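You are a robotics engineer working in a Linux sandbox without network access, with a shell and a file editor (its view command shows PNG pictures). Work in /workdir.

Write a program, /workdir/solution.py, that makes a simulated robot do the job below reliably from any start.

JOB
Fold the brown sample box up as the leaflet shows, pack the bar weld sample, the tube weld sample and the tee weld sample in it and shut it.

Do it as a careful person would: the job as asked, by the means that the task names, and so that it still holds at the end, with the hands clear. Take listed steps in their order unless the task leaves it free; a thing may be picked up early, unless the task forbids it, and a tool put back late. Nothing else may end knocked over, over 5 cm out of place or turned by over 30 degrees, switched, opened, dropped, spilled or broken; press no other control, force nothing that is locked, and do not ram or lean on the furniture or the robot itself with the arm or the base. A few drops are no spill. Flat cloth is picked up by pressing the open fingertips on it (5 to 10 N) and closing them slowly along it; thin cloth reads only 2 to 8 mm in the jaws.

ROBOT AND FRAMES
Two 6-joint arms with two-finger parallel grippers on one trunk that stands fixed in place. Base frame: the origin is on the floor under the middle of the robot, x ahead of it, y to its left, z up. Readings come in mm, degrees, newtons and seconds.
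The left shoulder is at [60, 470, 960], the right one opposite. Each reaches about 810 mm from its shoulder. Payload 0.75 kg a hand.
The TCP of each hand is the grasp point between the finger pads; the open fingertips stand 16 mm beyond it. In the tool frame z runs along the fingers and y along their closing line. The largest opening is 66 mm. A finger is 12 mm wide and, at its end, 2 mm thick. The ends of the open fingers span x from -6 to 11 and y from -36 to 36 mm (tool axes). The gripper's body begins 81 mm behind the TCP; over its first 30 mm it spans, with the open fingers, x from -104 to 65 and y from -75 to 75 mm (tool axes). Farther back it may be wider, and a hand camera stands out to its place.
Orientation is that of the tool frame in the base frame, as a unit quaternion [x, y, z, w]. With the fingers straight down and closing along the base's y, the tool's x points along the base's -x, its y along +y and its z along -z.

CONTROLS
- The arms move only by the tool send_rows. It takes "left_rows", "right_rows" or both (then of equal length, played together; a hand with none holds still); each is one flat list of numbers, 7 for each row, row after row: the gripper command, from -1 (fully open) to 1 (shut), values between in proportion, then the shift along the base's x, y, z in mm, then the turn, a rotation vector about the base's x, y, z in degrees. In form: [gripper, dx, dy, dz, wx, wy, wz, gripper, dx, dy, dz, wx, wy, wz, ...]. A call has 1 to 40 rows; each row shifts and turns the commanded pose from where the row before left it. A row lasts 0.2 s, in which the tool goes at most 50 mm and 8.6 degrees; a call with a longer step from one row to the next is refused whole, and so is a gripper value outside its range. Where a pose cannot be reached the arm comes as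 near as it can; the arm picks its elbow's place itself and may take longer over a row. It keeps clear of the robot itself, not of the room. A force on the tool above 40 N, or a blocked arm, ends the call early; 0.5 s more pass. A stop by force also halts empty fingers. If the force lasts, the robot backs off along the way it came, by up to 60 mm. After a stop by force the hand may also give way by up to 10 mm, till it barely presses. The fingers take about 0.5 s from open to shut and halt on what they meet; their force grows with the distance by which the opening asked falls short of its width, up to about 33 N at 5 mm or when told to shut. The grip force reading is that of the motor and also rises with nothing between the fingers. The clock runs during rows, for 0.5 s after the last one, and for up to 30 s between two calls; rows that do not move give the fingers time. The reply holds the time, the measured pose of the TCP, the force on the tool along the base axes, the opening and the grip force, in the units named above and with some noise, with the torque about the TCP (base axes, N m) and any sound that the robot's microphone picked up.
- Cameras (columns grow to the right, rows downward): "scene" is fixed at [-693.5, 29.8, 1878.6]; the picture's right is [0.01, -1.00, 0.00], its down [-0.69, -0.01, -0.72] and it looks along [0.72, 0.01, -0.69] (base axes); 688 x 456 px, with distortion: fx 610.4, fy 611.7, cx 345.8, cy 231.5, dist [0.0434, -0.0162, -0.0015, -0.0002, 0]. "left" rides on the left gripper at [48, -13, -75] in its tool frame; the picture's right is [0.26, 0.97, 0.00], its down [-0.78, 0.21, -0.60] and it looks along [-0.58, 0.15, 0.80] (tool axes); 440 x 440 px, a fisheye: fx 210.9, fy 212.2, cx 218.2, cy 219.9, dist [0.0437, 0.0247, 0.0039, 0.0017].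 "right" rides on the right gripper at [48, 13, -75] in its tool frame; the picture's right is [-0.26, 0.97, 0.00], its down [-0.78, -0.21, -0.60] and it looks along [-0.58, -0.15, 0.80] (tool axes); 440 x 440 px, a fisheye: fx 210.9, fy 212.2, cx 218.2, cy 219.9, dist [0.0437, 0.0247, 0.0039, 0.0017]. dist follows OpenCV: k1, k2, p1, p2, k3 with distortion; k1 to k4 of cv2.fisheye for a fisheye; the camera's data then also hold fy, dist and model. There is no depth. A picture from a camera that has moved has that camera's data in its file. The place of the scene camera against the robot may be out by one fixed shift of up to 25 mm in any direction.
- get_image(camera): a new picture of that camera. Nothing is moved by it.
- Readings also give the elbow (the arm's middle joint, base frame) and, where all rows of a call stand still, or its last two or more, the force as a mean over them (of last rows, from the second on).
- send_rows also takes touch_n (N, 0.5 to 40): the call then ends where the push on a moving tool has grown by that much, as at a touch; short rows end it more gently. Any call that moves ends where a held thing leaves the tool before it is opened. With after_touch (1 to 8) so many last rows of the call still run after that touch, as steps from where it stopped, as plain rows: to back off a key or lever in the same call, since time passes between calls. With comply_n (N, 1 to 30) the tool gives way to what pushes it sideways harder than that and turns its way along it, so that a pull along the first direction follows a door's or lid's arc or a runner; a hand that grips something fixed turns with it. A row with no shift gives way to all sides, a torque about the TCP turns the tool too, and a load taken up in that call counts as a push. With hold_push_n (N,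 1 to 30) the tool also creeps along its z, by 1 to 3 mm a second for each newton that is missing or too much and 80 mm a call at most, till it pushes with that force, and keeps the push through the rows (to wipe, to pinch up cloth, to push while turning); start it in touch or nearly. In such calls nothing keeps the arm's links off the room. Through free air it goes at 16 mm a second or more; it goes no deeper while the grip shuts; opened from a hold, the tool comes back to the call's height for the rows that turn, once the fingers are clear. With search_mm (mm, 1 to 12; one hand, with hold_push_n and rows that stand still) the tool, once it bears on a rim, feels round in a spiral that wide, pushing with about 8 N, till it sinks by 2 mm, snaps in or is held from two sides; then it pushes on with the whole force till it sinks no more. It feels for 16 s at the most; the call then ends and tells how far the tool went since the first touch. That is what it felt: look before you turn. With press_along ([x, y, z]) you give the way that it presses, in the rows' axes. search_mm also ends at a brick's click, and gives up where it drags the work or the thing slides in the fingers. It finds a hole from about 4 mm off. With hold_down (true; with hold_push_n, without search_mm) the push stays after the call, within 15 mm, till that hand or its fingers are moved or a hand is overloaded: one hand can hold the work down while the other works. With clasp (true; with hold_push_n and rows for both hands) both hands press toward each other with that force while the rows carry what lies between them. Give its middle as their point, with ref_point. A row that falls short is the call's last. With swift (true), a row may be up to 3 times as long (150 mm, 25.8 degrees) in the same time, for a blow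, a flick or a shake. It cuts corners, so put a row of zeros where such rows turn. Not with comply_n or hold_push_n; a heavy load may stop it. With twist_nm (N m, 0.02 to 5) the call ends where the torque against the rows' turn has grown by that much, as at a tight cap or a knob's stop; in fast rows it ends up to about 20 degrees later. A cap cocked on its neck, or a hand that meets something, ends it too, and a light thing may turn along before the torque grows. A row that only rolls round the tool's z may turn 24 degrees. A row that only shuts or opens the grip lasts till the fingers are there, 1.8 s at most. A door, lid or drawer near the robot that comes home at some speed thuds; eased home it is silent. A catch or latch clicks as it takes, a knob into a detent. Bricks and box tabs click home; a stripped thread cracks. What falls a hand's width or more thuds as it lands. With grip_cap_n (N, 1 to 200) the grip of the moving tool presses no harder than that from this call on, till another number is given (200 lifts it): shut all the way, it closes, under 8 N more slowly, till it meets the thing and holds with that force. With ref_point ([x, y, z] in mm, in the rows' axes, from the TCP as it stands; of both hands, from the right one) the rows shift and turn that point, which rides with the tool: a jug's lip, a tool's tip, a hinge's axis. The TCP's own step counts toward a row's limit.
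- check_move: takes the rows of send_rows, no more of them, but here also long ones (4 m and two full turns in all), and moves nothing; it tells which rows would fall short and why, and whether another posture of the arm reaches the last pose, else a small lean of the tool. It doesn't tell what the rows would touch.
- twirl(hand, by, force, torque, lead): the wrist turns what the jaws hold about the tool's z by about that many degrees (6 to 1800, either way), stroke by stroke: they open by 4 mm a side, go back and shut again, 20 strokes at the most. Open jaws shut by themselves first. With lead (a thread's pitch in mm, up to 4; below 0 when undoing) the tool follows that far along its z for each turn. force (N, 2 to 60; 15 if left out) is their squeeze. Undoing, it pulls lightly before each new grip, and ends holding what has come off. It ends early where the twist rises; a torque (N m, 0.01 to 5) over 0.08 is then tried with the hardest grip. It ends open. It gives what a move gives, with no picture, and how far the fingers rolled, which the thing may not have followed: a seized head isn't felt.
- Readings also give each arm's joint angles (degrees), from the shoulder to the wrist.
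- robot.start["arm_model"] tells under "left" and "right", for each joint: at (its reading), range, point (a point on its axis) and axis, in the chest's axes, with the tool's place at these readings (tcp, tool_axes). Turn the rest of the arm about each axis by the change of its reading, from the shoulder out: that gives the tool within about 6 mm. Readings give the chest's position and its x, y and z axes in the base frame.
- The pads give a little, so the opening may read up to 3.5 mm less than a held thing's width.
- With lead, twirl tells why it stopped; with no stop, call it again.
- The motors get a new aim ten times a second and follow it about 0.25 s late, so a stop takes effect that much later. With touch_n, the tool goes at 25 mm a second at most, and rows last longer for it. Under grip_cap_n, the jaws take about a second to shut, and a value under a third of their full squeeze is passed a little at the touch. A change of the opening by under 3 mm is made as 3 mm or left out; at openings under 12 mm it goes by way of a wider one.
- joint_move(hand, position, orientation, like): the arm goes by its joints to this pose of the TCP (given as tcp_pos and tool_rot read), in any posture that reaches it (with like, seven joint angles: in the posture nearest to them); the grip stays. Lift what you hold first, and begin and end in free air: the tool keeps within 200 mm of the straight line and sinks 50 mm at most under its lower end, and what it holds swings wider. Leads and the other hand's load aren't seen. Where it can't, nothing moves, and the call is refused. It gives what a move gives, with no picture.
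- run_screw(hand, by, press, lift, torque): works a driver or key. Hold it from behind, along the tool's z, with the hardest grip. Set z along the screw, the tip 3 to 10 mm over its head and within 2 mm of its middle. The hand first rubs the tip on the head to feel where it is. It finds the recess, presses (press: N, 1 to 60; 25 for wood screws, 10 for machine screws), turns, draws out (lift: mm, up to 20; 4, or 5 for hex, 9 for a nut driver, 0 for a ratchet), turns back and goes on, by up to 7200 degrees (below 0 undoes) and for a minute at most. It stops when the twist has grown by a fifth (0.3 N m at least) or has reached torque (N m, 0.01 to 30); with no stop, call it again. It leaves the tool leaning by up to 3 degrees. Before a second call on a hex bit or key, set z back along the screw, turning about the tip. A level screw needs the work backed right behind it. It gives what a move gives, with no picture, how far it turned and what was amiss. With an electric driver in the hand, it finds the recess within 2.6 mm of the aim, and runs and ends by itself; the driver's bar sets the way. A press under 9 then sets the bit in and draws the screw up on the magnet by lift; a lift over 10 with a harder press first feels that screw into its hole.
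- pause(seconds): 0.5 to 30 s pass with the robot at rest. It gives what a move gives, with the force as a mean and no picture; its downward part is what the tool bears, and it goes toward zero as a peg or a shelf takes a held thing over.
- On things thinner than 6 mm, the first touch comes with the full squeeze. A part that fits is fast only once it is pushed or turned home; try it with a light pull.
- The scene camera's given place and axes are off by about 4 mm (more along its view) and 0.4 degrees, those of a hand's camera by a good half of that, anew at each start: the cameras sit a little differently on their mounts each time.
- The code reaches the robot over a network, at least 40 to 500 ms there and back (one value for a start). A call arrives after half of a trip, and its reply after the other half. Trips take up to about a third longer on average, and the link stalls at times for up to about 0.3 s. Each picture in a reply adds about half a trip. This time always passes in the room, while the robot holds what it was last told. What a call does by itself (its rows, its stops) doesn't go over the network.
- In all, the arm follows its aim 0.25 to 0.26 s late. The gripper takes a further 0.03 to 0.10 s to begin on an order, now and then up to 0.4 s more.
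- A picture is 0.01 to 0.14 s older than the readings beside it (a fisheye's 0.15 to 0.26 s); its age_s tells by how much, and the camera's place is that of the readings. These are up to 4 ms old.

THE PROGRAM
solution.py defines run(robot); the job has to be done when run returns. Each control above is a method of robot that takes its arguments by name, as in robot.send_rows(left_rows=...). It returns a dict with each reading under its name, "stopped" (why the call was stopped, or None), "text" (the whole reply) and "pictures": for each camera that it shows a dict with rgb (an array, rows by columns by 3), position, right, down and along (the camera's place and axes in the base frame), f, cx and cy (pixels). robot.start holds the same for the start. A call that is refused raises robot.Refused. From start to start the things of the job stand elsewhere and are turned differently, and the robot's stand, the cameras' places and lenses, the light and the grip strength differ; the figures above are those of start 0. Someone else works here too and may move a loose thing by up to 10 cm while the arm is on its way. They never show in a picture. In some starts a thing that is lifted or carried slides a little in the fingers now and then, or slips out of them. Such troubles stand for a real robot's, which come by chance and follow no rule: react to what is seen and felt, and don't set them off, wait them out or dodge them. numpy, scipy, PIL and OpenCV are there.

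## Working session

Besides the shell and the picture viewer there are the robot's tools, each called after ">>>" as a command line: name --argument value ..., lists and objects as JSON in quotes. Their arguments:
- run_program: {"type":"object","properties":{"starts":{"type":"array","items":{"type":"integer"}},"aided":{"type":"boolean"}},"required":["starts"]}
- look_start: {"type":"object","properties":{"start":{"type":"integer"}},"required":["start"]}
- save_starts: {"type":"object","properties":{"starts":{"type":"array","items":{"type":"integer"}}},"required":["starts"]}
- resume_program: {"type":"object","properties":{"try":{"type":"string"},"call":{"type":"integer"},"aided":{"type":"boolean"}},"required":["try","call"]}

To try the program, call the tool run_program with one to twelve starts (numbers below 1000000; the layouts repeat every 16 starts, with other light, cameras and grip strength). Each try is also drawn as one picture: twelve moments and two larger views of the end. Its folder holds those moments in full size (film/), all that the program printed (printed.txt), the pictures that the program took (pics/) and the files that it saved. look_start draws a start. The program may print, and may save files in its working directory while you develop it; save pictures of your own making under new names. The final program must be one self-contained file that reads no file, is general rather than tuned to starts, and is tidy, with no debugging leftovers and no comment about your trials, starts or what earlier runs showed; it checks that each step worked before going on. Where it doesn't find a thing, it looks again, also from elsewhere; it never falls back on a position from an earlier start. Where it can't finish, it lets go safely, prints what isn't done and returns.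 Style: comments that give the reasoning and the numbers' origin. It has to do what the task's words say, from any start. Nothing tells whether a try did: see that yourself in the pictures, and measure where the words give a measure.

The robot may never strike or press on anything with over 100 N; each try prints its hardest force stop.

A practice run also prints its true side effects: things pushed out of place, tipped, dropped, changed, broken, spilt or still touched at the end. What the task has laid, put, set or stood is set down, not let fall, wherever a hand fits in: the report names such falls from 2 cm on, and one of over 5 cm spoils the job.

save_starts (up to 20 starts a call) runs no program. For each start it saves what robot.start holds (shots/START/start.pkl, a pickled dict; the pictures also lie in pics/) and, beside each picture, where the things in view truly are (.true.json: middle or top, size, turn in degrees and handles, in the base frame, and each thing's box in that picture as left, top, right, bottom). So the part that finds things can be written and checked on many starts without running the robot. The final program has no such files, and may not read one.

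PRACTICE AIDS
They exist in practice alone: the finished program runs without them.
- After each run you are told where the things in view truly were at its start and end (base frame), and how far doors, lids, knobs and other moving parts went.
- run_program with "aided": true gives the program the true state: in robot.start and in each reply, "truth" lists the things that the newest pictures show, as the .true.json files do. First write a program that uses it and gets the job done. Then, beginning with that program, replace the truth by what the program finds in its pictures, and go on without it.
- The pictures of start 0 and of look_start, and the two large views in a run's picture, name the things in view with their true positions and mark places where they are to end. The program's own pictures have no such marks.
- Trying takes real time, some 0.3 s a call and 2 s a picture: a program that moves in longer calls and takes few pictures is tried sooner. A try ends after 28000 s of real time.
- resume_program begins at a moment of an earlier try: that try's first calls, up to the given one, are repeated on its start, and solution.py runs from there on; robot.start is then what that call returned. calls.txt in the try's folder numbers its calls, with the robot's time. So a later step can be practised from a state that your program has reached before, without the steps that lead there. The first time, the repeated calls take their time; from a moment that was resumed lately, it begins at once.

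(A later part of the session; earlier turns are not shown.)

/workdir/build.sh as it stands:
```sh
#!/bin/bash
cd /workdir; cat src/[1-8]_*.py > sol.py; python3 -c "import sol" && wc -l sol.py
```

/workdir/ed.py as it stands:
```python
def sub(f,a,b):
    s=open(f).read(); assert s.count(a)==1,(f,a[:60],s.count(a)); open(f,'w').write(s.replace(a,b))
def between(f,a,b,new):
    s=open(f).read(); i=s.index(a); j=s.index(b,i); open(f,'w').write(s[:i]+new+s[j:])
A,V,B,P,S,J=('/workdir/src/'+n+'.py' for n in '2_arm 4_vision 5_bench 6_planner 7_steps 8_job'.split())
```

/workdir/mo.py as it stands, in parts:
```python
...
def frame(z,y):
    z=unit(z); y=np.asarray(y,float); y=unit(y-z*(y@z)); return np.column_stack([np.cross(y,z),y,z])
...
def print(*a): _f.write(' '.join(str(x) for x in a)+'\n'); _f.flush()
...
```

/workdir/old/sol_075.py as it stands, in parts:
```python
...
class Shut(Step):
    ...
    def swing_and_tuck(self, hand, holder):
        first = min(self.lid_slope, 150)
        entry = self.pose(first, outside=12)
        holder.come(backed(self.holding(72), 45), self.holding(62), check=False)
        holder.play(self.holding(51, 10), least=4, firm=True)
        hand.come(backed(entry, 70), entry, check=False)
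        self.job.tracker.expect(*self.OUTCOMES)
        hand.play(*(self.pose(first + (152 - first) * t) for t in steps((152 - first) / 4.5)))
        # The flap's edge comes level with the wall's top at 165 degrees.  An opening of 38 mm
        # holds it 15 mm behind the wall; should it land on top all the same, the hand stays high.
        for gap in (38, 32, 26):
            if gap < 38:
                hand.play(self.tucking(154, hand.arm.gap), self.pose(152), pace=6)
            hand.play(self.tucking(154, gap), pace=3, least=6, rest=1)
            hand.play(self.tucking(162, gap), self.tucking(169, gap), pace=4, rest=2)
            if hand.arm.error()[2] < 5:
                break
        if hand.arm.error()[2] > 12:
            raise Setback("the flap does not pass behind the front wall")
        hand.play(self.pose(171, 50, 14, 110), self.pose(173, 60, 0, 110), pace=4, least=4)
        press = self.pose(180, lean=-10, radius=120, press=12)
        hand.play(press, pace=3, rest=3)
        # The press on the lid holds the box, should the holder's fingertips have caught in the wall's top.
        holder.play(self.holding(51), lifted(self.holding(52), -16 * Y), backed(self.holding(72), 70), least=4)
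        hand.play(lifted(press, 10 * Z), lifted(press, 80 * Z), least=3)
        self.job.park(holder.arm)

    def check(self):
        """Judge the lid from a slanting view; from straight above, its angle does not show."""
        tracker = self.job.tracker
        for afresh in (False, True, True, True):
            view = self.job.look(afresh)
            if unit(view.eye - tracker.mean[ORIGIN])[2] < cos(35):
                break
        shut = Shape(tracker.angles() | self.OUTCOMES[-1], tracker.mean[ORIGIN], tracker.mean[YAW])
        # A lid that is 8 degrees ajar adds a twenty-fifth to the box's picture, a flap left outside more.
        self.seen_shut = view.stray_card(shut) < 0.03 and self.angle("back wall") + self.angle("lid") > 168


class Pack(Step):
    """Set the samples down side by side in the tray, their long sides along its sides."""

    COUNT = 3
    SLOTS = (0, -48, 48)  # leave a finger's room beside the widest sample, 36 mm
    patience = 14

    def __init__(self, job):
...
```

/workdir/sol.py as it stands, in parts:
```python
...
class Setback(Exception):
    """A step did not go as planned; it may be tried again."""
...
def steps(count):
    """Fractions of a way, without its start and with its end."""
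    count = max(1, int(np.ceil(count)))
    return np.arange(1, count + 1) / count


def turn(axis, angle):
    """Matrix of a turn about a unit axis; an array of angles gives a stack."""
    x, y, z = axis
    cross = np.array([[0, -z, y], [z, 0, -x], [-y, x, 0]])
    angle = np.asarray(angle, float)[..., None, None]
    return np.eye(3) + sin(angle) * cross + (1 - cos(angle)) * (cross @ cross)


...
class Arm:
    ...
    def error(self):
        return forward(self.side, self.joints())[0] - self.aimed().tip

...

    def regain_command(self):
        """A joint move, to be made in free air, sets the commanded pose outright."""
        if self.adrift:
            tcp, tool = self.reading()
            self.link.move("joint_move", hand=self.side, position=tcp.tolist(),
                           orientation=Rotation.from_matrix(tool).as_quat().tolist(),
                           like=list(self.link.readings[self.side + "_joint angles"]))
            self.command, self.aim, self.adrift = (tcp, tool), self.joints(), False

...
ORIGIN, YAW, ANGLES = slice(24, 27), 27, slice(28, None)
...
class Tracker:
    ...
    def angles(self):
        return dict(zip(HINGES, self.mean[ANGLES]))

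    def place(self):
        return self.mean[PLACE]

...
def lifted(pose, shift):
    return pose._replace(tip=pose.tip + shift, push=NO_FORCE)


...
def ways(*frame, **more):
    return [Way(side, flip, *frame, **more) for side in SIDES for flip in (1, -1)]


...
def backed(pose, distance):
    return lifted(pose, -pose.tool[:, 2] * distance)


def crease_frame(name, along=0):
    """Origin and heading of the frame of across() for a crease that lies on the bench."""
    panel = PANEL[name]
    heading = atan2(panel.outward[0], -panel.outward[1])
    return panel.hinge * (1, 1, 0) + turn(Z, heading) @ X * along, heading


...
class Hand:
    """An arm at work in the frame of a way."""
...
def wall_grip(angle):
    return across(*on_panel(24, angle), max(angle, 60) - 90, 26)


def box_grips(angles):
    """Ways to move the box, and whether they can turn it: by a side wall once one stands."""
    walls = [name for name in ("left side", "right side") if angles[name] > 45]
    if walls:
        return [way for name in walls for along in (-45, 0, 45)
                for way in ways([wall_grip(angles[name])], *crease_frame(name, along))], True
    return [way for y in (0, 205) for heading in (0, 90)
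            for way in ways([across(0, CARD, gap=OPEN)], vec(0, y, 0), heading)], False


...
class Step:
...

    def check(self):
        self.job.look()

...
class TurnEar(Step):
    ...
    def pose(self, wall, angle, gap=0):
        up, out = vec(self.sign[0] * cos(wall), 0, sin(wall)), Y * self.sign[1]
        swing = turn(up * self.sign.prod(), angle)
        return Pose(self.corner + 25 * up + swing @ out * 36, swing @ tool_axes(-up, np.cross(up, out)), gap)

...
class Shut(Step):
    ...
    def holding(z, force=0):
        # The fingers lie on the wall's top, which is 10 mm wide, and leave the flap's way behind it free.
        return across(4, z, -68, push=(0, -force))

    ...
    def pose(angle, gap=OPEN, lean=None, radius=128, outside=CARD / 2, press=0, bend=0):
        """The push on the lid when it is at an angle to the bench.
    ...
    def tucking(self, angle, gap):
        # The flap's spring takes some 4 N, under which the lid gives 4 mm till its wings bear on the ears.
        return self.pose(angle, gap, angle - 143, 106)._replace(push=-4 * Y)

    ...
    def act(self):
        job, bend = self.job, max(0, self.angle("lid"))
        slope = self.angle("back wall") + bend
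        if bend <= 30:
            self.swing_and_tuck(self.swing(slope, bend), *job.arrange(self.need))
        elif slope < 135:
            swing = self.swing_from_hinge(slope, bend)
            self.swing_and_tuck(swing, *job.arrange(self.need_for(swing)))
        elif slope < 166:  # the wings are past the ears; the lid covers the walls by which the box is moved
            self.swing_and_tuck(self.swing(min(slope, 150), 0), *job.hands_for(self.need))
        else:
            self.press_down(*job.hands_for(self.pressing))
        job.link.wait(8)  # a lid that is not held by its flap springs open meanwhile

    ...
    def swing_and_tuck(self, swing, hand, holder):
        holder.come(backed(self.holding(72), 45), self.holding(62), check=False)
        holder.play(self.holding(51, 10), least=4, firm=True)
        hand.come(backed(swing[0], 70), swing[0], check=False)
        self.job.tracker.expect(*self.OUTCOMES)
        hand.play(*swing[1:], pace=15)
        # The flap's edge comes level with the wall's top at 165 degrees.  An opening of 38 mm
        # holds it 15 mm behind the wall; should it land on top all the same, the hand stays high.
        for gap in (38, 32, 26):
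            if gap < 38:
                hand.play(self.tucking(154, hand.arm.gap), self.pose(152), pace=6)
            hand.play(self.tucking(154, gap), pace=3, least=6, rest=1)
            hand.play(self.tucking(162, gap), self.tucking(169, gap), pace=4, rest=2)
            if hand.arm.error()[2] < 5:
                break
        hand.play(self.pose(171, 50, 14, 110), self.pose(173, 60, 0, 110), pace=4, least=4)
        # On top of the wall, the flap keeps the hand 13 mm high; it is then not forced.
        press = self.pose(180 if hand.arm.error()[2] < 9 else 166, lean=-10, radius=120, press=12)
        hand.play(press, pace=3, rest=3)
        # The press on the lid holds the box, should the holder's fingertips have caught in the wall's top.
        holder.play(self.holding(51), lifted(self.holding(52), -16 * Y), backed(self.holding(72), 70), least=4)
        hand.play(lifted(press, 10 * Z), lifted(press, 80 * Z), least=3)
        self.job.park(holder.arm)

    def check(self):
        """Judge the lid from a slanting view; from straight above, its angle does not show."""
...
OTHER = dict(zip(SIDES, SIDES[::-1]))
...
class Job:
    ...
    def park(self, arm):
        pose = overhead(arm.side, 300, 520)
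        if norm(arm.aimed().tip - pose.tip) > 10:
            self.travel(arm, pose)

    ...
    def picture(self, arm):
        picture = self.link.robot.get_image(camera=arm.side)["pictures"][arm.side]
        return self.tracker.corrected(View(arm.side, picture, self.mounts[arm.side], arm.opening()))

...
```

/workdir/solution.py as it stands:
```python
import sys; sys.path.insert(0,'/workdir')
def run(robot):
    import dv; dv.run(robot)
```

```bash
cd /workdir; r=$(ls -d runs/079*); cat $r/trace.txt | cut -c1-150 | grep -v "pic[0-9]* *$" | sed -n '12,200p'
```

```text
9 come:1320 l e2,1,1 F2,1,4 g66.0 @=370,126,5
10 trim:367 l e-0,-1,0 F2,0,4 g66.0 
11 swing_and_tuck:2087 l e-2,1,-2 F-4,13,1 g66.0 lid=62 lbe=90 rbe=90 tub=420,134,753,-84
12 swing_and_tuck:2093 l e-2,0,0 F-5,7,3 g38.9 flap=120 lid=71 bw=84
13 swing_and_tuck:2093 @=371,126,5 bar=326,118,751,-85
14 swing_and_tuck:2094 l e-2,2,-2 F-5,11,2 g39.6 lid=77 bw=86 tub=420,134,753,-85
15 swing_and_tuck:2097 l e-1,3,3 F4,-7,4 g58.7 flap=84 lid=73 bw=90 tub=420,135,753,-84
16 swing_and_tuck:2100 l e-0,13,15 F-4,11,36 g63.9 fw=89 @=371,126,6 bar=327,117,751,-85 tub=420,134,753,-84
17 swing_and_tuck:2102 r e-21,15,-47 F-11,-11,5 g0.0 stopped in row 12 (right hand): the force on the tool passed its limit at 40 N ( flap=78 lid=79 b
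# ! 17 To shut the lid: stopped in row 12 (right hand): the force on the tool passed its limit at 40 N (the readings are from after the stop); the com
18 withdraw:2328 l e-1,-3,7 F1,-3,-4 g66.0 flap=72 lid=74 bw=88 @=371,87,-6 bar=326,88,751,-96 tub=420,86,753,-96 tee=369,86,753,-96
19 withdraw:2329 l e0,-5,7 F-1,1,-4 g66.0 lid=44 bw=49 rbe=86 @=371,88,-6 tub=421,86,753,-95
20 withdraw:2328 r e4,3,4 F2,1,-8 g0.0 @=374,89,-6t1 bar=329,90,753,-96 tub=424,88,755,-96 tee=372,88,755,-96
21 withdraw:2329 r e11,7,13 F8,5,-5 g0.0 lid=39 lbe=86 wt=82 iw=97 @=381,45,-6 bar=338,51,751,-95 tub=433,51,753,-94 tee=381,49,753,-95
22 regain_command:264 
23 travel:2304 l e1,1,-1 F-1,1,-6 g66.0 bw=43
24 view_of:2365 pic0 lfe=90
#   look 24 @381,45,-6 e-0,-1,1 lid=39(-12) bw=43(+9)
# [24] 1373s Shut#2
#   move l 381,44,-5 > 366,119,-5
25 regain_command:264 
26 travel:2304 r e1,0,-1 F8,-0,3 g65.8 
27 travel:2304 l e-0,-0,-1 F-10,7,1 g26.0 
28 confirm:2398 pic1 rfe=90
#  confirm @381,45,-6 e-1,-0,1 lid=39(-11) bw=43(+8)
29 come:1320 l e1,-1,3 F2,-2,7 g26.0 lid=84 bw=3
30 trim:367 l e1,1,1 F-2,1,6 g26.0 lid=86 bw=0
31 grip:1344 l e1,1,0 F5,-4,9 g1.8 @=383,44,-5 tub=434,51,753,-94 tee=381,48,753,-95
32 take_along:1337 l e-1,-2,1 F13,-11,-2 g1.8 @=367,114,-5 bar=322,120,751,-95 tub=418,122,753,-94 tee=365,118,753,-94
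33 let_go:1354 l e-1,0,1 F5,-3,0 g19.8 @=366,115,-5 bar=321,121,751,-95 tee=365,119,753,-94
34 let_go:1355 l e-2,1,-4 F-0,0,-6 g19.8 lid=46 bw=17
35 travel:2304 l e0,-1,-1 F-0,1,-5 g65.8 
#   unexplained 36 (55,)
#   unexplained 36 (150,)
37 travel:2304 l e0,-1,-0 F5,-5,4 g65.8 
#   unexplained 38 (55,)
#   unexplained 38 (150,)
#   unexplained 38 (30,)
39 travel:2304 l e1,-0,0 F0,-1,3 g65.8 
#   unexplained 40 (55,)
#   unexplained 40 (150,)
#   unexplained 40 (30,)
41 travel:2304 l e1,0,-0 F-11,4,-6 g65.8 
#   look 42 @366,115,-5 e-1,-0,0 flap=72(+12) lid=46(-11) bw=17(+9)
#  hands [('l', '-35,82,0', 1), ('r', '50,-82,0', 1)] 32
43 travel:2304 r e-1,-1,-2 F-6,-7,4 g0.0 
44 come:1320 r e-1,-1,-1 F-6,-8,5 g0.0 
45 trim:367 r e1,0,0 F-4,-6,5 g0.0 
46 swing_and_tuck:2084 r e-2,-1,0 F-6,-9,21 g0.0 fw=91 bar=322,121,751,-95 tub=418,123,753,-94
47 travel:2304 l e1,-0,0 F10,-4,2 g65.8 bar=322,122,751,-95 tee=365,120,753,-94
48 come:1320 l e1,-0,2 F2,-0,4 g65.8 
49 trim:367 l e0,-1,-1 F2,-1,4 g65.8 @=366,116,-5
50 swing_and_tuck:2087 l e-2,0,-2 F-7,6,-1 g65.8 
51 swing_and_tuck:2087 l e-2,-1,-2 F-8,6,-3 g65.8 
52 swing_and_tuck:2087 l e-1,-1,-2 F-7,8,-2 g65.8 
53 swing_and_tuck:2087 l e-2,0,-2 F-8,8,-2 g65.8 
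54 swing_and_tuck:2087 l e-1,0,-2 F-7,9,-2 g65.8 
55 swing_and_tuck:2087 l e-2,0,-2 F-7,9,-3 g65.8 
56 swing_and_tuck:2087 l e-2,0,-2 F-8,9,-2 g65.8 
57 swing_and_tuck:2087 l e-2,-0,-2 F-8,9,-3 g65.8 
58 swing_and_tuck:2087 l e-3,0,-2 F-8,9,-2 g65.8 
59 swing_and_tuck:2087 l e-2,-0,-2 F-7,10,-1 g65.8 
60 swing_and_tuck:2087 l e-1,1,-2 F-8,10,-2 g65.8 @=367,116,-5
61 swing_and_tuck:2087 l e-1,-0,-1 F-7,9,0 g65.8 
62 swing_and_tuck:2087 l e-1,0,-3 F-7,10,0 g65.8 
63 swing_and_tuck:2087 l e0,-2,-0 F-2,3,2 g65.8 tub=418,124,753,-94
64 swing_and_tuck:2087 l e-1,-0,-1 F-7,9,-1 g65.8 
65 swing_and_tuck:2087 l e-2,1,-2 F-7,10,-1 g65.8 
66 swing_and_tuck:2087 l e-2,0,-2 F-7,10,1 g65.8 
67 swing_and_tuck:2093 l e4,10,-3 F-6,8,1 g39.8 
68 swing_and_tuck:2094 l e4,9,-2 F-9,15,2 g39.8 
69 swing_and_tuck:2097 l e0,0,-1 F9,-12,-3 g60.3 
70 swing_and_tuck:2100 l e-6,8,-18 F8,-11,-4 g66.0 tee=366,120,753,-94
71 swing_and_tuck:2102 r e2,1,-2 F7,7,-7 g0.0 
72 swing_and_tuck:2103 l e-0,1,-3 F-1,1,-6 g66.0 
73 travel:2304 r e1,0,-0 F8,0,4 g66.0 
74 act:2056 
75 travel:2304 l e0,1,2 F-4,2,-7 g66.0 
#   look 76 @367,116,-5 e-3,0,1 lid=46(-0) bw=17(+1)
77 travel:2304 l e1,0,-0 F6,-0,0 g66.0 
#   look 78 @367,116,-5 e-2,0,0 lid=46(-0) bw=17(+0)
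# [78] 1511s Shut#3
#  hands [('l', '-35,82,0', 1), ('r', '50,-82,0', 1)] 31
79 travel:2304 r e-1,-0,-2 F-5,-7,4 g0.0 
80 come:1320 r e-1,-1,-2 F-6,-7,5 g0.0 
81 trim:367 r e0,-1,-1 F-5,-7,3 g0.0 
82 trim:367 r e-0,1,0 F-6,-7,5 g0.0 
83 swing_and_tuck:2084 r e-1,1,1 F-3,-5,18 g0.0 
84 travel:2304 l e2,0,0 F3,1,2 g0.0 tee=366,121,753,-94
85 come:1320 l e-1,0,0 F-5,1,6 g0.0 
86 swing_and_tuck:2087 l e-1,1,-2 F-3,1,-6 g0.0 lid=58 bw=45 bar=322,122,751,-94
87 swing_and_tuck:2087 l e1,9,-3 F-6,13,5 g0.0 lid=60 lbe=109 bw=67 rbe=108 @=367,116,-4 tub=418,124,753,-93
88 swing_and_tuck:2087 l e0,2,-2 F-0,2,-6 g0.0 rw=88 lbe=89 bw=81
89 swing_and_tuck:2087 l e0,1,-1 F-9,8,0 g66.0 lid=65 rbe=89
90 swing_and_tuck:2087 l e1,0,-1 F-9,11,1 g66.0 bw=83 tub=419,124,753,-93
91 swing_and_tuck:2093 l e3,3,2 F-7,8,2 g38.0 flap=114 @=367,117,-4
92 swing_and_tuck:2094 l e3,2,1 F-9,10,3 g38.0 flap=122 lid=76 bw=85 bar=323,123,751,-94 tub=419,125,753,-93
93 swing_and_tuck:2097 l e2,2,5 F6,-7,4 g60.7 flap=74
94 swing_and_tuck:2100 l e3,13,16 F-4,10,36 g66.0 flap=72 lid=78 wt=88 iw=93 fw=89 bar=323,122,751,-94
95 swing_and_tuck:2102 r e-20,13,-47 F-6,-9,5 g0.0 stopped in row 12 (right hand): the force on the tool passed its limit at 40 N ( flap=75 iw=91 @=36
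# ! 95 To shut the lid: stopped in row 12 (right hand): the force on the tool passed its limit at 40 N (the readings are from after the stop); the com
96 withdraw:2328 l e-0,-1,7 F0,0,-6 g66.0 flap=72 lid=75 @=361,76,-15 bar=318,90,751,-105 tub=413,74,753,-104 tee=360,80,753,-105
97 withdraw:2329 l e2,-3,10 F-1,1,-5 g66.0 lid=48 bw=42 rbe=86
98 withdraw:2328 r e3,3,3 F-2,-2,-8 g0.0 @=362,77,-14t1 bar=319,91,752,-104 tub=414,76,755,-103 tee=362,81,755,-104
99 withdraw:2329 r e8,8,9 F6,4,-7 g0.0 lid=41 lbe=82 rbe=84 ls=87 rs=87 wt=45 iw=73 fw=54 @=365,34,-15 bar=323,92,751,-102 tub=410,64,753,-114 tee=366
100 regain_command:264 
101 travel:2304 l e1,-1,0 F5,-7,2 g66.0 bw=34
102 view_of:2365 pic8 lfe=85 rfe=85
#   unexplained 102 (55,)
#   unexplained 102 (150,)
103 regain_command:264 
104 travel:2304 r e1,-1,-1 F3,1,-3 g65.8 
105 travel:2304 l e-1,-0,-1 F-7,6,-5 g66.0 
#   unexplained 106 (55,)
#   unexplained 106 (150,)
#   unexplained 106 (30,)
107 travel:2304 l e1,1,-1 F-12,11,-9 g66.0 
#   unexplained 108 (55,)
#   unexplained 108 (150,)
#   unexplained 108 (30,)
109 travel:2304 l e0,-2,-0 F6,-5,4 g66.0 
110 travel:2304 l e-0,-1,-0 F5,-6,4 g66.0 
#   unexplained 111 (55,)
#   unexplained 111 (150,)
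#   look 111 @365,34,-15 e-1,81,-180 lid=40(+6) rw=88(-13) lbe=82(-82) bw=34(+10) rbe=84(+19) wt=45(+41) iw=73(+21) fw=54(+35)
# stop
# end 111 1637s cpu77 flap=71 lw=92 lid=40 rw=88 lbe=82 bw=34 rbe=84 ls=87 rs=87 wt=45 iw=73 fw=54 lfe=85 rfe=85
```

```bash
cd /workdir; cat > e1.py <<'E'
from ed import *
between(S,'''        # The flap's edge comes level with the wall's top at 165 degrees.''','''    def check(self):
        """Judge the lid''','''        press = self.pose(180, lean=-10, radius=120, press=12)
        tucked = self.tuck(hand, 38, 0) or self.tuck(hand, 36, 2) or self.tuck(hand, 34, 2)
        if tucked:  # the press also holds the box, should the holder's fingertips have caught in the wall's top
            hand.play(press, pace=3, rest=3)
        holder.play(self.holding(51), lifted(self.holding(52), -16 * Y), backed(self.holding(72), 70), least=4)
        if not tucked:
            raise Setback("the flap does not pass behind the front wall")
        hand.play(lifted(press, 10 * Z), lifted(press, 80 * Z), least=3)
        self.job.park(holder.arm)

    def tuck(self, hand, gap, further):
        """Draw the flap in and let it go behind the front wall, or else go back; say which.

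        An opening of 38 mm holds the flap 15 mm behind the wall.  Its edge comes level with the
        wall's top at 165 degrees; should it land there, the hand stays high by 2 mm a degree.
        """
        hand.play(self.tucking(154, gap), pace=3, least=6, rest=1)
        hand.play(self.tucking(162, gap), self.tucking(169 + further, gap), pace=4, rest=2)
        if hand.arm.error()[2] < 8 + 2 * further:
            hand.play(self.pose(171 + further, 50, 14, 110), self.pose(173 + further, 60, 0, 110), pace=4, least=4)
            if hand.arm.error()[2] < 8 + 2 * further:
                return True
        hand.play(self.tucking(154, hand.arm.gap), self.pose(152), pace=6)
        return False

''')
sub(S,"        if bend <= 30:\n","        if bend <= 20:\n")
sub(S,'''    if walls:
        return [way for name in walls for along in (-45, 0, 45)
                for way in ways([wall_grip(angles[name])], *crease_frame(name, along))], True
''','''    if walls:
        frames = [(name, crease_frame(name, along)) for name in walls for along in (-45, 0, 45)]
        # Once the lid stands up, the gripper's body clears it only at the front.
        return [way for name, frame in frames if angles["lid"] < 20 or frame[0][1] < -20
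                for way in ways([wall_grip(angles[name])], *frame)], True
''')
E
python e1.py && ./build.sh; python -c "
from sol import *
for n in ('left side','right side'): print([crease_frame(n,a)[0] for a in (-45,0,45)])"; cat > tweak.py <<'E'
# first try: the command is 22 mm too high from the tuck on; then the program goes on by itself
_play=Hand.play; state={}
def play(self,*poses,**o):
    import sys
    name=sys._getframe(1).f_code.co_name; first=job.steps[0].tries==1
    if name=='swing_and_tuck' and not first and o.get('pace')==15 and len(poses)<7:
        for p in poses: _play(self,p,**o); job.picture(job.arms[OTHER[self.arm.side]])
    else: _play(self,*poses,**o)
    if name=='tuck' and not state:
        state[1]=1; self.arm.command=(self.arm.command[0]-22*Z,self.arm.command[1]); self.arm.adrift=True
Hand.play=play
sol.STOP=lambda s:s.tries>2
E
```

```text
2582 sol.py
[array([-91.5,  45. ,   0. ]), array([-91.5,   0. ,   0. ]), array([-91.5, -45. ,   0. ])]
[array([ 91.5, -45. ,   0. ]), array([91.5,  0. ,  0. ]), array([91.5, 45. ,  0. ])]
```

>>> resume_program --try "075_start106" --call 616 --aided true

```text
start 106: the program ran to its end; ended at 1461 s after 60 calls; force stops 0; side effects: none; picture: runs/080_start106/film.png
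truly, at the start (base frame, mm): brown sample box middle [433.0, 253.0, 741.0], turned 26.0 degrees; bar weld sample middle [548.0, 21.0, 748.0], turned -129.0 degrees; brown sample box inside top [432.0, 254.0, 743.0], turned 26.0 degrees; tube weld sample middle [452.0, -31.0, 750.0], turned -51.0 degrees; tee weld sample middle [618.0, 71.0, 750.0], turned 143.0 degrees; brown sample box back wall middle [386.0, 348.0, 741.0], turned to -0.0 degrees (shut 90.0, open 0.0); brown sample box left back ear middle [283.0, 296.0, 741.0], turned to 0.0 degrees (shut 90.0, open 0.0); brown sample box left side middle [330.0, 201.0, 741.0], turned to -0.0 degrees (shut 90.0, open 0.0); brown sample box lid middle [342.0, 438.0, 741.0], turned to 0.0 degrees (shut 90.0, open 0.0); brown sample box left lid wing middle [246.0, 394.0, 741.0], turned to 0.0 degrees (shut 90.0, open 0.0); brown sample box right back ear middle [490.0, 398.0, 742.0], turned to 0.0 degrees (shut 90.0, open 0.0); brown sample box right side middle [537.0, 304.0, 741.0], turned to -0.0 degrees (shut 90.0, open 0.0); brown sample box right lid wing middle [435.0, 487.0, 741.0], turned to 0.0 degrees (shut 90.0, open 0.0); brown sample box front wall middle [480.0, 158.0, 741.0], turned to -0.0 degrees (shut 90.0, open 0.0); brown sample box left front ear middle [377.0, 105.0, 741.0], turned to -0.0 degrees (shut 90.0, open 0.0); brown sample box lid flap middle [299.0, 524.0, 741.0], turned to 0.0 degrees (shut 90.0, open 0.0)
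truly, at the end (base frame, mm): brown sample box back wall middle [362.0, 208.0, 766.0], turned to 87.3 degrees (shut 90.0, open 0.0)
truly, parts that move: brown sample box back wall turns from 90 (shut) to 0 (open) degrees: -0 at the start, -0 to 90.5 on the way, 87.3 at the end; brown sample box left back ear turns from 90 (shut) to 0 (open) degrees: 0 at the start, 0 to 90 on the way, 89.4 at the end; brown sample box left side turns from 90 (shut) to 0 (open) degrees: -0 at the start, -0 to 89.6 on the way, 89.5 at the end; brown sample box lid turns from 90 (shut) to 0 (open) degrees: 0 at the start, -0.9 to 92.2 on the way, 92 at the end; brown sample box left lid wing turns from 90 (shut) to 0 (open) degrees: 0 at the start, 0 to 91.9 on the way, 91.9 at the end; brown sample box right back ear turns from 90 (shut) to 0 (open) degrees: 0 at the start, 0 to 90 on the way, 89.4 at the end; brown sample box right side turns from 90 (shut) to 0 (open) degrees: -0 at the start, -0 to 89.6 on the way, 89.5 at the end; brown sample box right lid wing turns from 90 (shut) to 0 (open) degrees: 0 at the start, 0 to 89.6 on the way, 89.6 at the end
To shut the lid: the flap does not pass behind the front wall; looking again.
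The box is folded, packed and shut.
```

```bash
cd /workdir; r=$(ls -d runs/080*); cat $r/trace.txt | cut -c1-150 | grep -v "pic[0-9]* *$" | sed -n '12,200p'
```

```text
9 come:1320 l e1,1,1 F1,1,4 g66.0 
10 swing_and_tuck:2089 l e1,2,-0 F-5,13,1 g66.0 lid=61 lbe=90 rbe=90 @=370,126,5 tub=420,134,753,-84
11 tuck:2106 l e1,0,2 F-4,5,3 g38.2 flap=121 lid=70 bw=84
12 tuck:2107 l e1,3,22 F-7,14,2 g38.0 flap=119 lid=73 bar=326,118,751,-85 tub=420,134,753,-85
13 tuck:2112 l e2,-1,22 F6,-13,-1 g66.0 flap=69 lid=59 bw=86 tub=420,134,753,-84
14 tuck:2106 l e4,3,23 F-5,9,2 g35.9 flap=109 lid=64 bw=82
15 tuck:2107 l e3,2,23 F-8,14,3 g35.9 flap=122 lid=75 bw=85
16 tuck:2112 l e2,-1,22 F7,-14,0 g66.0 flap=71 lid=60 @=371,126,5
17 tuck:2106 l e3,2,23 F-5,10,2 g35.2 flap=110 lid=64 bw=82
18 tuck:2107 l e3,1,23 F-6,14,3 g32.7 flap=126 lid=75 bw=85 tub=420,135,753,-84
19 tuck:2112 l e1,-2,23 F8,-15,-0 g65.8 flap=73 lid=61 tee=369,125,753,-85
20 swing_and_tuck:2094 r e3,-0,-1 F9,6,-6 g0.0 tub=420,135,753,-85 tee=369,124,753,-85
# ! 20 To shut the lid: the flap does not pass behind the front wall; looking again.
21 withdraw:2337 l e1,-1,23 F5,-9,-1 g65.8 
22 withdraw:2338 l e1,-1,20 F-0,1,-4 g65.8 lid=40 lbe=86 rbe=86
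23 withdraw:2337 r e2,-1,-0 F8,5,-7 g0.0 
24 withdraw:2338 r e4,-1,-1 F2,1,-6 g0.0 
25 regain_command:264 
26 travel:2313 l e1,0,-0 F9,-11,5 g65.8 
#   look 27 @371,126,5 e-2,0,0 flap=73(-12) lid=40(+7) bw=84(-45)
# [27] 1383s Shut#2
#  hands [('l', '-35,82,0', 1), ('r', '50,-82,0', 1)] 25
28 travel:2313 r e-2,0,-1 F-8,-6,5 g0.0 bw=46
29 come:1320 r e-1,-1,-1 F-9,-7,6 g0.0 
30 trim:367 r e1,1,-1 F-9,-5,5 g0.0 
31 trim:367 r e0,1,-0 F8,7,-7 g0.0 
32 swing_and_tuck:2086 r e-2,0,-0 F-4,-5,17 g0.0 fw=91
33 travel:2313 l e1,-0,-0 F3,-1,4 g0.0 bar=327,118,751,-85 tub=420,135,753,-84 tee=369,125,753,-85
34 come:1320 l e-1,1,-2 F-6,2,6 g0.0 
35 trim:367 l e0,0,-1 F0,2,-3 g0.0 
36 swing_and_tuck:2089 l e0,2,-1 F-2,2,-7 g0.0 lbe=88 bw=67 rbe=88 @=371,127,5
38 swing_and_tuck:2089 l e2,2,-1 F-6,7,6 g0.0 lid=45 lbe=90 bw=90 rbe=90
39 swing_and_tuck:2089 pic2 lid=47
40 swing_and_tuck:2089 l e2,2,-1 F-0,3,-5 g0.0 lid=60 @=370,126,6 bar=326,117,751,-84 tub=420,134,753,-84 tee=369,124,753,-84
42 swing_and_tuck:2089 l e1,1,-0 F-6,9,1 g65.8 lid=63 tub=420,135,753,-84
44 swing_and_tuck:2089 l e1,0,0 F-6,12,1 g65.8 
46 tuck:2106 l e2,0,2 F-5,9,3 g37.7 flap=125 lid=70 bw=84
47 tuck:2107 l e2,0,2 F-8,11,3 g37.7 lid=82 bw=86 @=371,126,6
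48 tuck:2109 l e3,-1,2 F7,-12,-2 g60.5 flap=94 lid=84 bw=89
49 swing_and_tuck:2093 l e1,8,-5 F4,-4,7 g64.9 flap=88 lid=92
50 swing_and_tuck:2094 r e2,0,-2 F9,6,-7 g0.0 fw=89 bar=327,117,751,-84
51 swing_and_tuck:2097 l e5,1,-1 F0,1,-6 g64.4 bw=87
52 travel:2313 r e2,-0,-1 F6,-1,3 g66.0 
53 act:2058 
54 travel:2313 l e1,0,-1 F-1,0,-7 g64.4 
#   look 55 @371,126,6 e-3,2,-0 flap=88(-8) lid=92(-15) bw=87(+4)
56 travel:2313 l e2,0,-1 F9,-3,-1 g64.4 
#   look 57 @371,126,6 e-1,-0,-0 flap=88(-19) lid=92(-9) bw=87(+5)
# ! 57 The box is folded, packed and shut.
58 travel:2313 l e1,-0,-3 F-0,-0,-4 g64.4 
# end 58 1460s cpu10 flap=88 lw=92 lid=92 rw=90 lbe=89 bw=87 rbe=89 ls=90 rs=90 wt=92 iw=88 fw=89
```

```bash
cd /workdir; cat > e1.py <<'E'
from ed import *
sub(A,'''    def regain_command(self):''','''    def mend_command(self):
        """While little pushes on the hand, what it is off its aim is the error of that guess."""
        if self.adrift:
            self.command = self.command[0] + self.error(), self.command[1]

    def regain_command(self):''')
sub(S,'''self.pose(152), pace=6)
        return False''','''self.pose(152), pace=6)
        hand.arm.mend_command()
        return False''')
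E
python e1.py && ./build.sh; cat > tweak.py <<'E'
# the command is 18 mm too high from the tuck on, and the box is believed 6 mm further back
_play=Hand.play; state={}
def play(self,*poses,**o):
    import sys
    name=sys._getframe(1).f_code.co_name
    _play(self,*poses,**o)
    if name=='swing_and_tuck' and o.get('firm'): job.tracker.mean[ORIGIN][:2]+=(turn(Z,job.tracker.place()[2])@Y)[:2]*5
    if name=='tuck' and not state:
        state[1]=1; self.arm.command=(self.arm.command[0]-18*Z,self.arm.command[1]); self.arm.adrift=True
Hand.play=play
sol.STOP=lambda s:s.tries>2
E
```

```text
2588 sol.py
```

>>> resume_program --try "075_start102" --call 522 --aided true

```text
start 102: the program ran to its end; ended at 1109 s after 29 calls; force stops 0; side effects: none; picture: runs/081_start102/film.png
truly, at the start (base frame, mm): brown sample box middle [352.0, 190.0, 741.0], turned 49.0 degrees; bar weld sample middle [613.0, -78.0, 748.0], turned -22.0 degrees; brown sample box inside top [350.0, 191.0, 743.0], turned 49.0 degrees; tube weld sample middle [525.0, -29.0, 750.0], turned 65.0 degrees; tee weld sample middle [419.0, -110.0, 750.0], turned -42.0 degrees; brown sample box back wall middle [272.0, 260.0, 741.0], turned to -0.0 degrees (shut 90.0, open 0.0); brown sample box right side middle [428.0, 277.0, 741.0], turned to 0.0 degrees (shut 90.0, open 0.0); brown sample box right back ear middle [349.0, 346.0, 741.0], turned to 0.0 degrees (shut 90.0, open 0.0); brown sample box left front ear middle [356.0, 33.0, 741.0], turned to -0.0 degrees (shut 90.0, open 0.0); brown sample box front wall middle [431.0, 121.0, 741.0], turned to -0.0 degrees (shut 90.0, open 0.0); brown sample box left side middle [275.0, 103.0, 741.0], turned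 to 0.0 degrees (shut 90.0, open 0.0); brown sample box right front ear middle [509.0, 206.0, 741.0], turned to -0.0 degrees (shut 90.0, open 0.0); brown sample box left back ear middle [196.0, 173.0, 741.0], turned to 0.0 degrees (shut 90.0, open 0.0); brown sample box wall top middle [452.0, 102.0, 741.0], turned to -0.0 degrees (shut 90.0, open 0.0); brown sample box lid middle [197.0, 326.0, 741.0], turned to 0.0 degrees (shut 90.0, open 0.0); brown sample box right lid wing middle [264.0, 408.0, 741.0], turned to 0.0 degrees (shut 90.0, open 0.0)
truly, at the end (base frame, mm): brown sample box middle [332.0, 72.0, 741.0], turned -5.0 degrees; brown sample box inside top [332.0, 74.0, 743.0], turned -5.0 degrees
truly, parts that move: brown sample box back wall turns from 90 (shut) to 0 (open) degrees: -0 at the start, -0 to 87.3 on the way, 87.3 at the end; brown sample box right side turns from 90 (shut) to 0 (open) degrees: 0 at the start, 0 to 89.5 on the way, 89.5 at the end; brown sample box right back ear turns from 90 (shut) to 0 (open) degrees: 0 at the start, 0 to 90 on the way, 89.4 at the end; brown sample box left front ear turns from 90 (shut) to 0 (open) degrees: -0 at the start, -0 to 90.1 on the way, 89.6 at the end; brown sample box front wall turns from 90 (shut) to 0 (open) degrees: -0 at the start, -0 to 90.6 on the way, 89.4 at the end; brown sample box left side turns from 90 (shut) to 0 (open) degrees: 0 at the start, 0 to 89.6 on the way, 89.5 at the end; brown sample box right front ear turns from 90 (shut) to 0 (open) degrees: -0 at the start, -0 to -0 on the way, -0 at the end; brown sample box left back ear turns from 90 (shut) to 0 (open) degrees: 0 at the start, 0 to 90 on the way, 89.4 at the end
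The box is folded, packed and shut.
```

```bash
cd /workdir; r=$(ls -d runs/081*); cat $r/trace.txt | cut -c1-170 | grep -v "pic[0-9]* *$" | sed -n '10,200p'
```

```text
7 regain_command:269 
8 travel:2319 l e-0,1,-0 F1,-0,4 g65.9 
9 come:1325 l e-0,1,1 F1,1,3 g65.9 
10 swing_and_tuck:2094 l e2,-0,1 F-3,6,2 g65.9 lid=60 rbe=90 tee=377,68,753,-96
11 tuck:2111 l e2,-0,3 F-6,7,3 g37.4 flap=131 lid=69 lbe=89
12 tuck:2112 l e2,2,19 F-8,12,3 g36.7 lid=74 bar=331,77,751,84
13 tuck:2117 l e2,1,18 F8,-11,-1 g65.9 flap=75 lid=60 @=332,72,-5
14 tuck:2111 l e1,-2,4 F-2,2,4 g36.7 flap=129 lid=69 tub=283,71,753,84
15 tuck:2112 l e0,-2,2 F-5,8,3 g36.7 flap=135 lid=84 tub=284,71,753,84 tee=378,68,753,-96
16 tuck:2114 l e0,0,0 F7,-10,-3 g60.5 flap=94
17 swing_and_tuck:2098 l e-2,9,-5 F2,-2,8 g65.9 flap=88 lid=92
18 swing_and_tuck:2099 r e1,2,0 F5,5,-8 g0.0 fw=89
19 swing_and_tuck:2102 l e3,2,-2 F1,-0,-5 g65.9 
20 travel:2319 r e-1,-0,1 F-0,2,-5 g65.5 
21 act:2063 
22 regain_command:269 
23 travel:2319 l e-2,-2,-1 F-1,-1,-4 g65.9 bw=87
#   look 24 @332,72,-5 e-4,5,0 flap=88(-17) lid=92(-8) bw=87(+2)
25 travel:2319 l e1,-1,-1 F8,-3,-3 g65.9 
#   look 26 @332,72,-5 e-0,4,-0 flap=88(-20) lid=92(-6) bw=87(+3)
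# ! 26 The box is folded, packed and shut.
27 travel:2319 l e1,2,-1 F1,-1,-4 g65.9 
# end 27 1109s cpu5 flap=88 lw=89 lid=92 rw=90 lbe=89 bw=87 rbe=89 ls=90 rs=90 wt=92 lfe=90 fw=89 iw=88
```

```bash
cd /workdir; cat all.sh; python -m pyflakes sol.py 2>&1 | head; cp sol.py solution.py; cp sol.py old/sol_082.py; mv tweak.py old/tweak_081.py; timeout 200 python fk.py 2 2>&1 | tail -4 | cut -c1-200
```

```text
#!/bin/bash
cd /workdir; export OMP_NUM_THREADS=1 OPENBLAS_NUM_THREADS=1; seq 0 15 | xargs -P2 -I{} sh -c 'python3 fk.py {} > /tmp/fk{}.txt 2>&1'
for n in $(seq 0 15); do python3 - $n <<'F'
import sys,re; t=open(f'/tmp/fk{sys.argv[1]}.txt').read(); w=t.split()
low=[];st=''
for x in w:
    if x[0]=='|': st=x
    m=re.fullmatch(r'[lr]+(-?\d+)',x)
    if m and int(m[1])<3: low.append(st+m[1])
print(*w[:2],'moves',t.count(' >'),'slides',t.count('SLIDE'),*low,re.sub('!The box is folded.*','ok',t[t.find('!'):].strip())[:200])
F
done
python3.13: No module named pyflakes
2 1051s 398c cpu28 |ls >l(468,186,-8) l34 l2 |rs >l(413,217,37) l76 l39 |lbe lr3 |rbe lr15 |lfe >l(435,199,-9) lr37 |rfe >l(375,258,-9) lr33 |iw l58 l8 |fw l58 |L rl8 |lw l11 >l(385,279,-36) l37 l37 |
```

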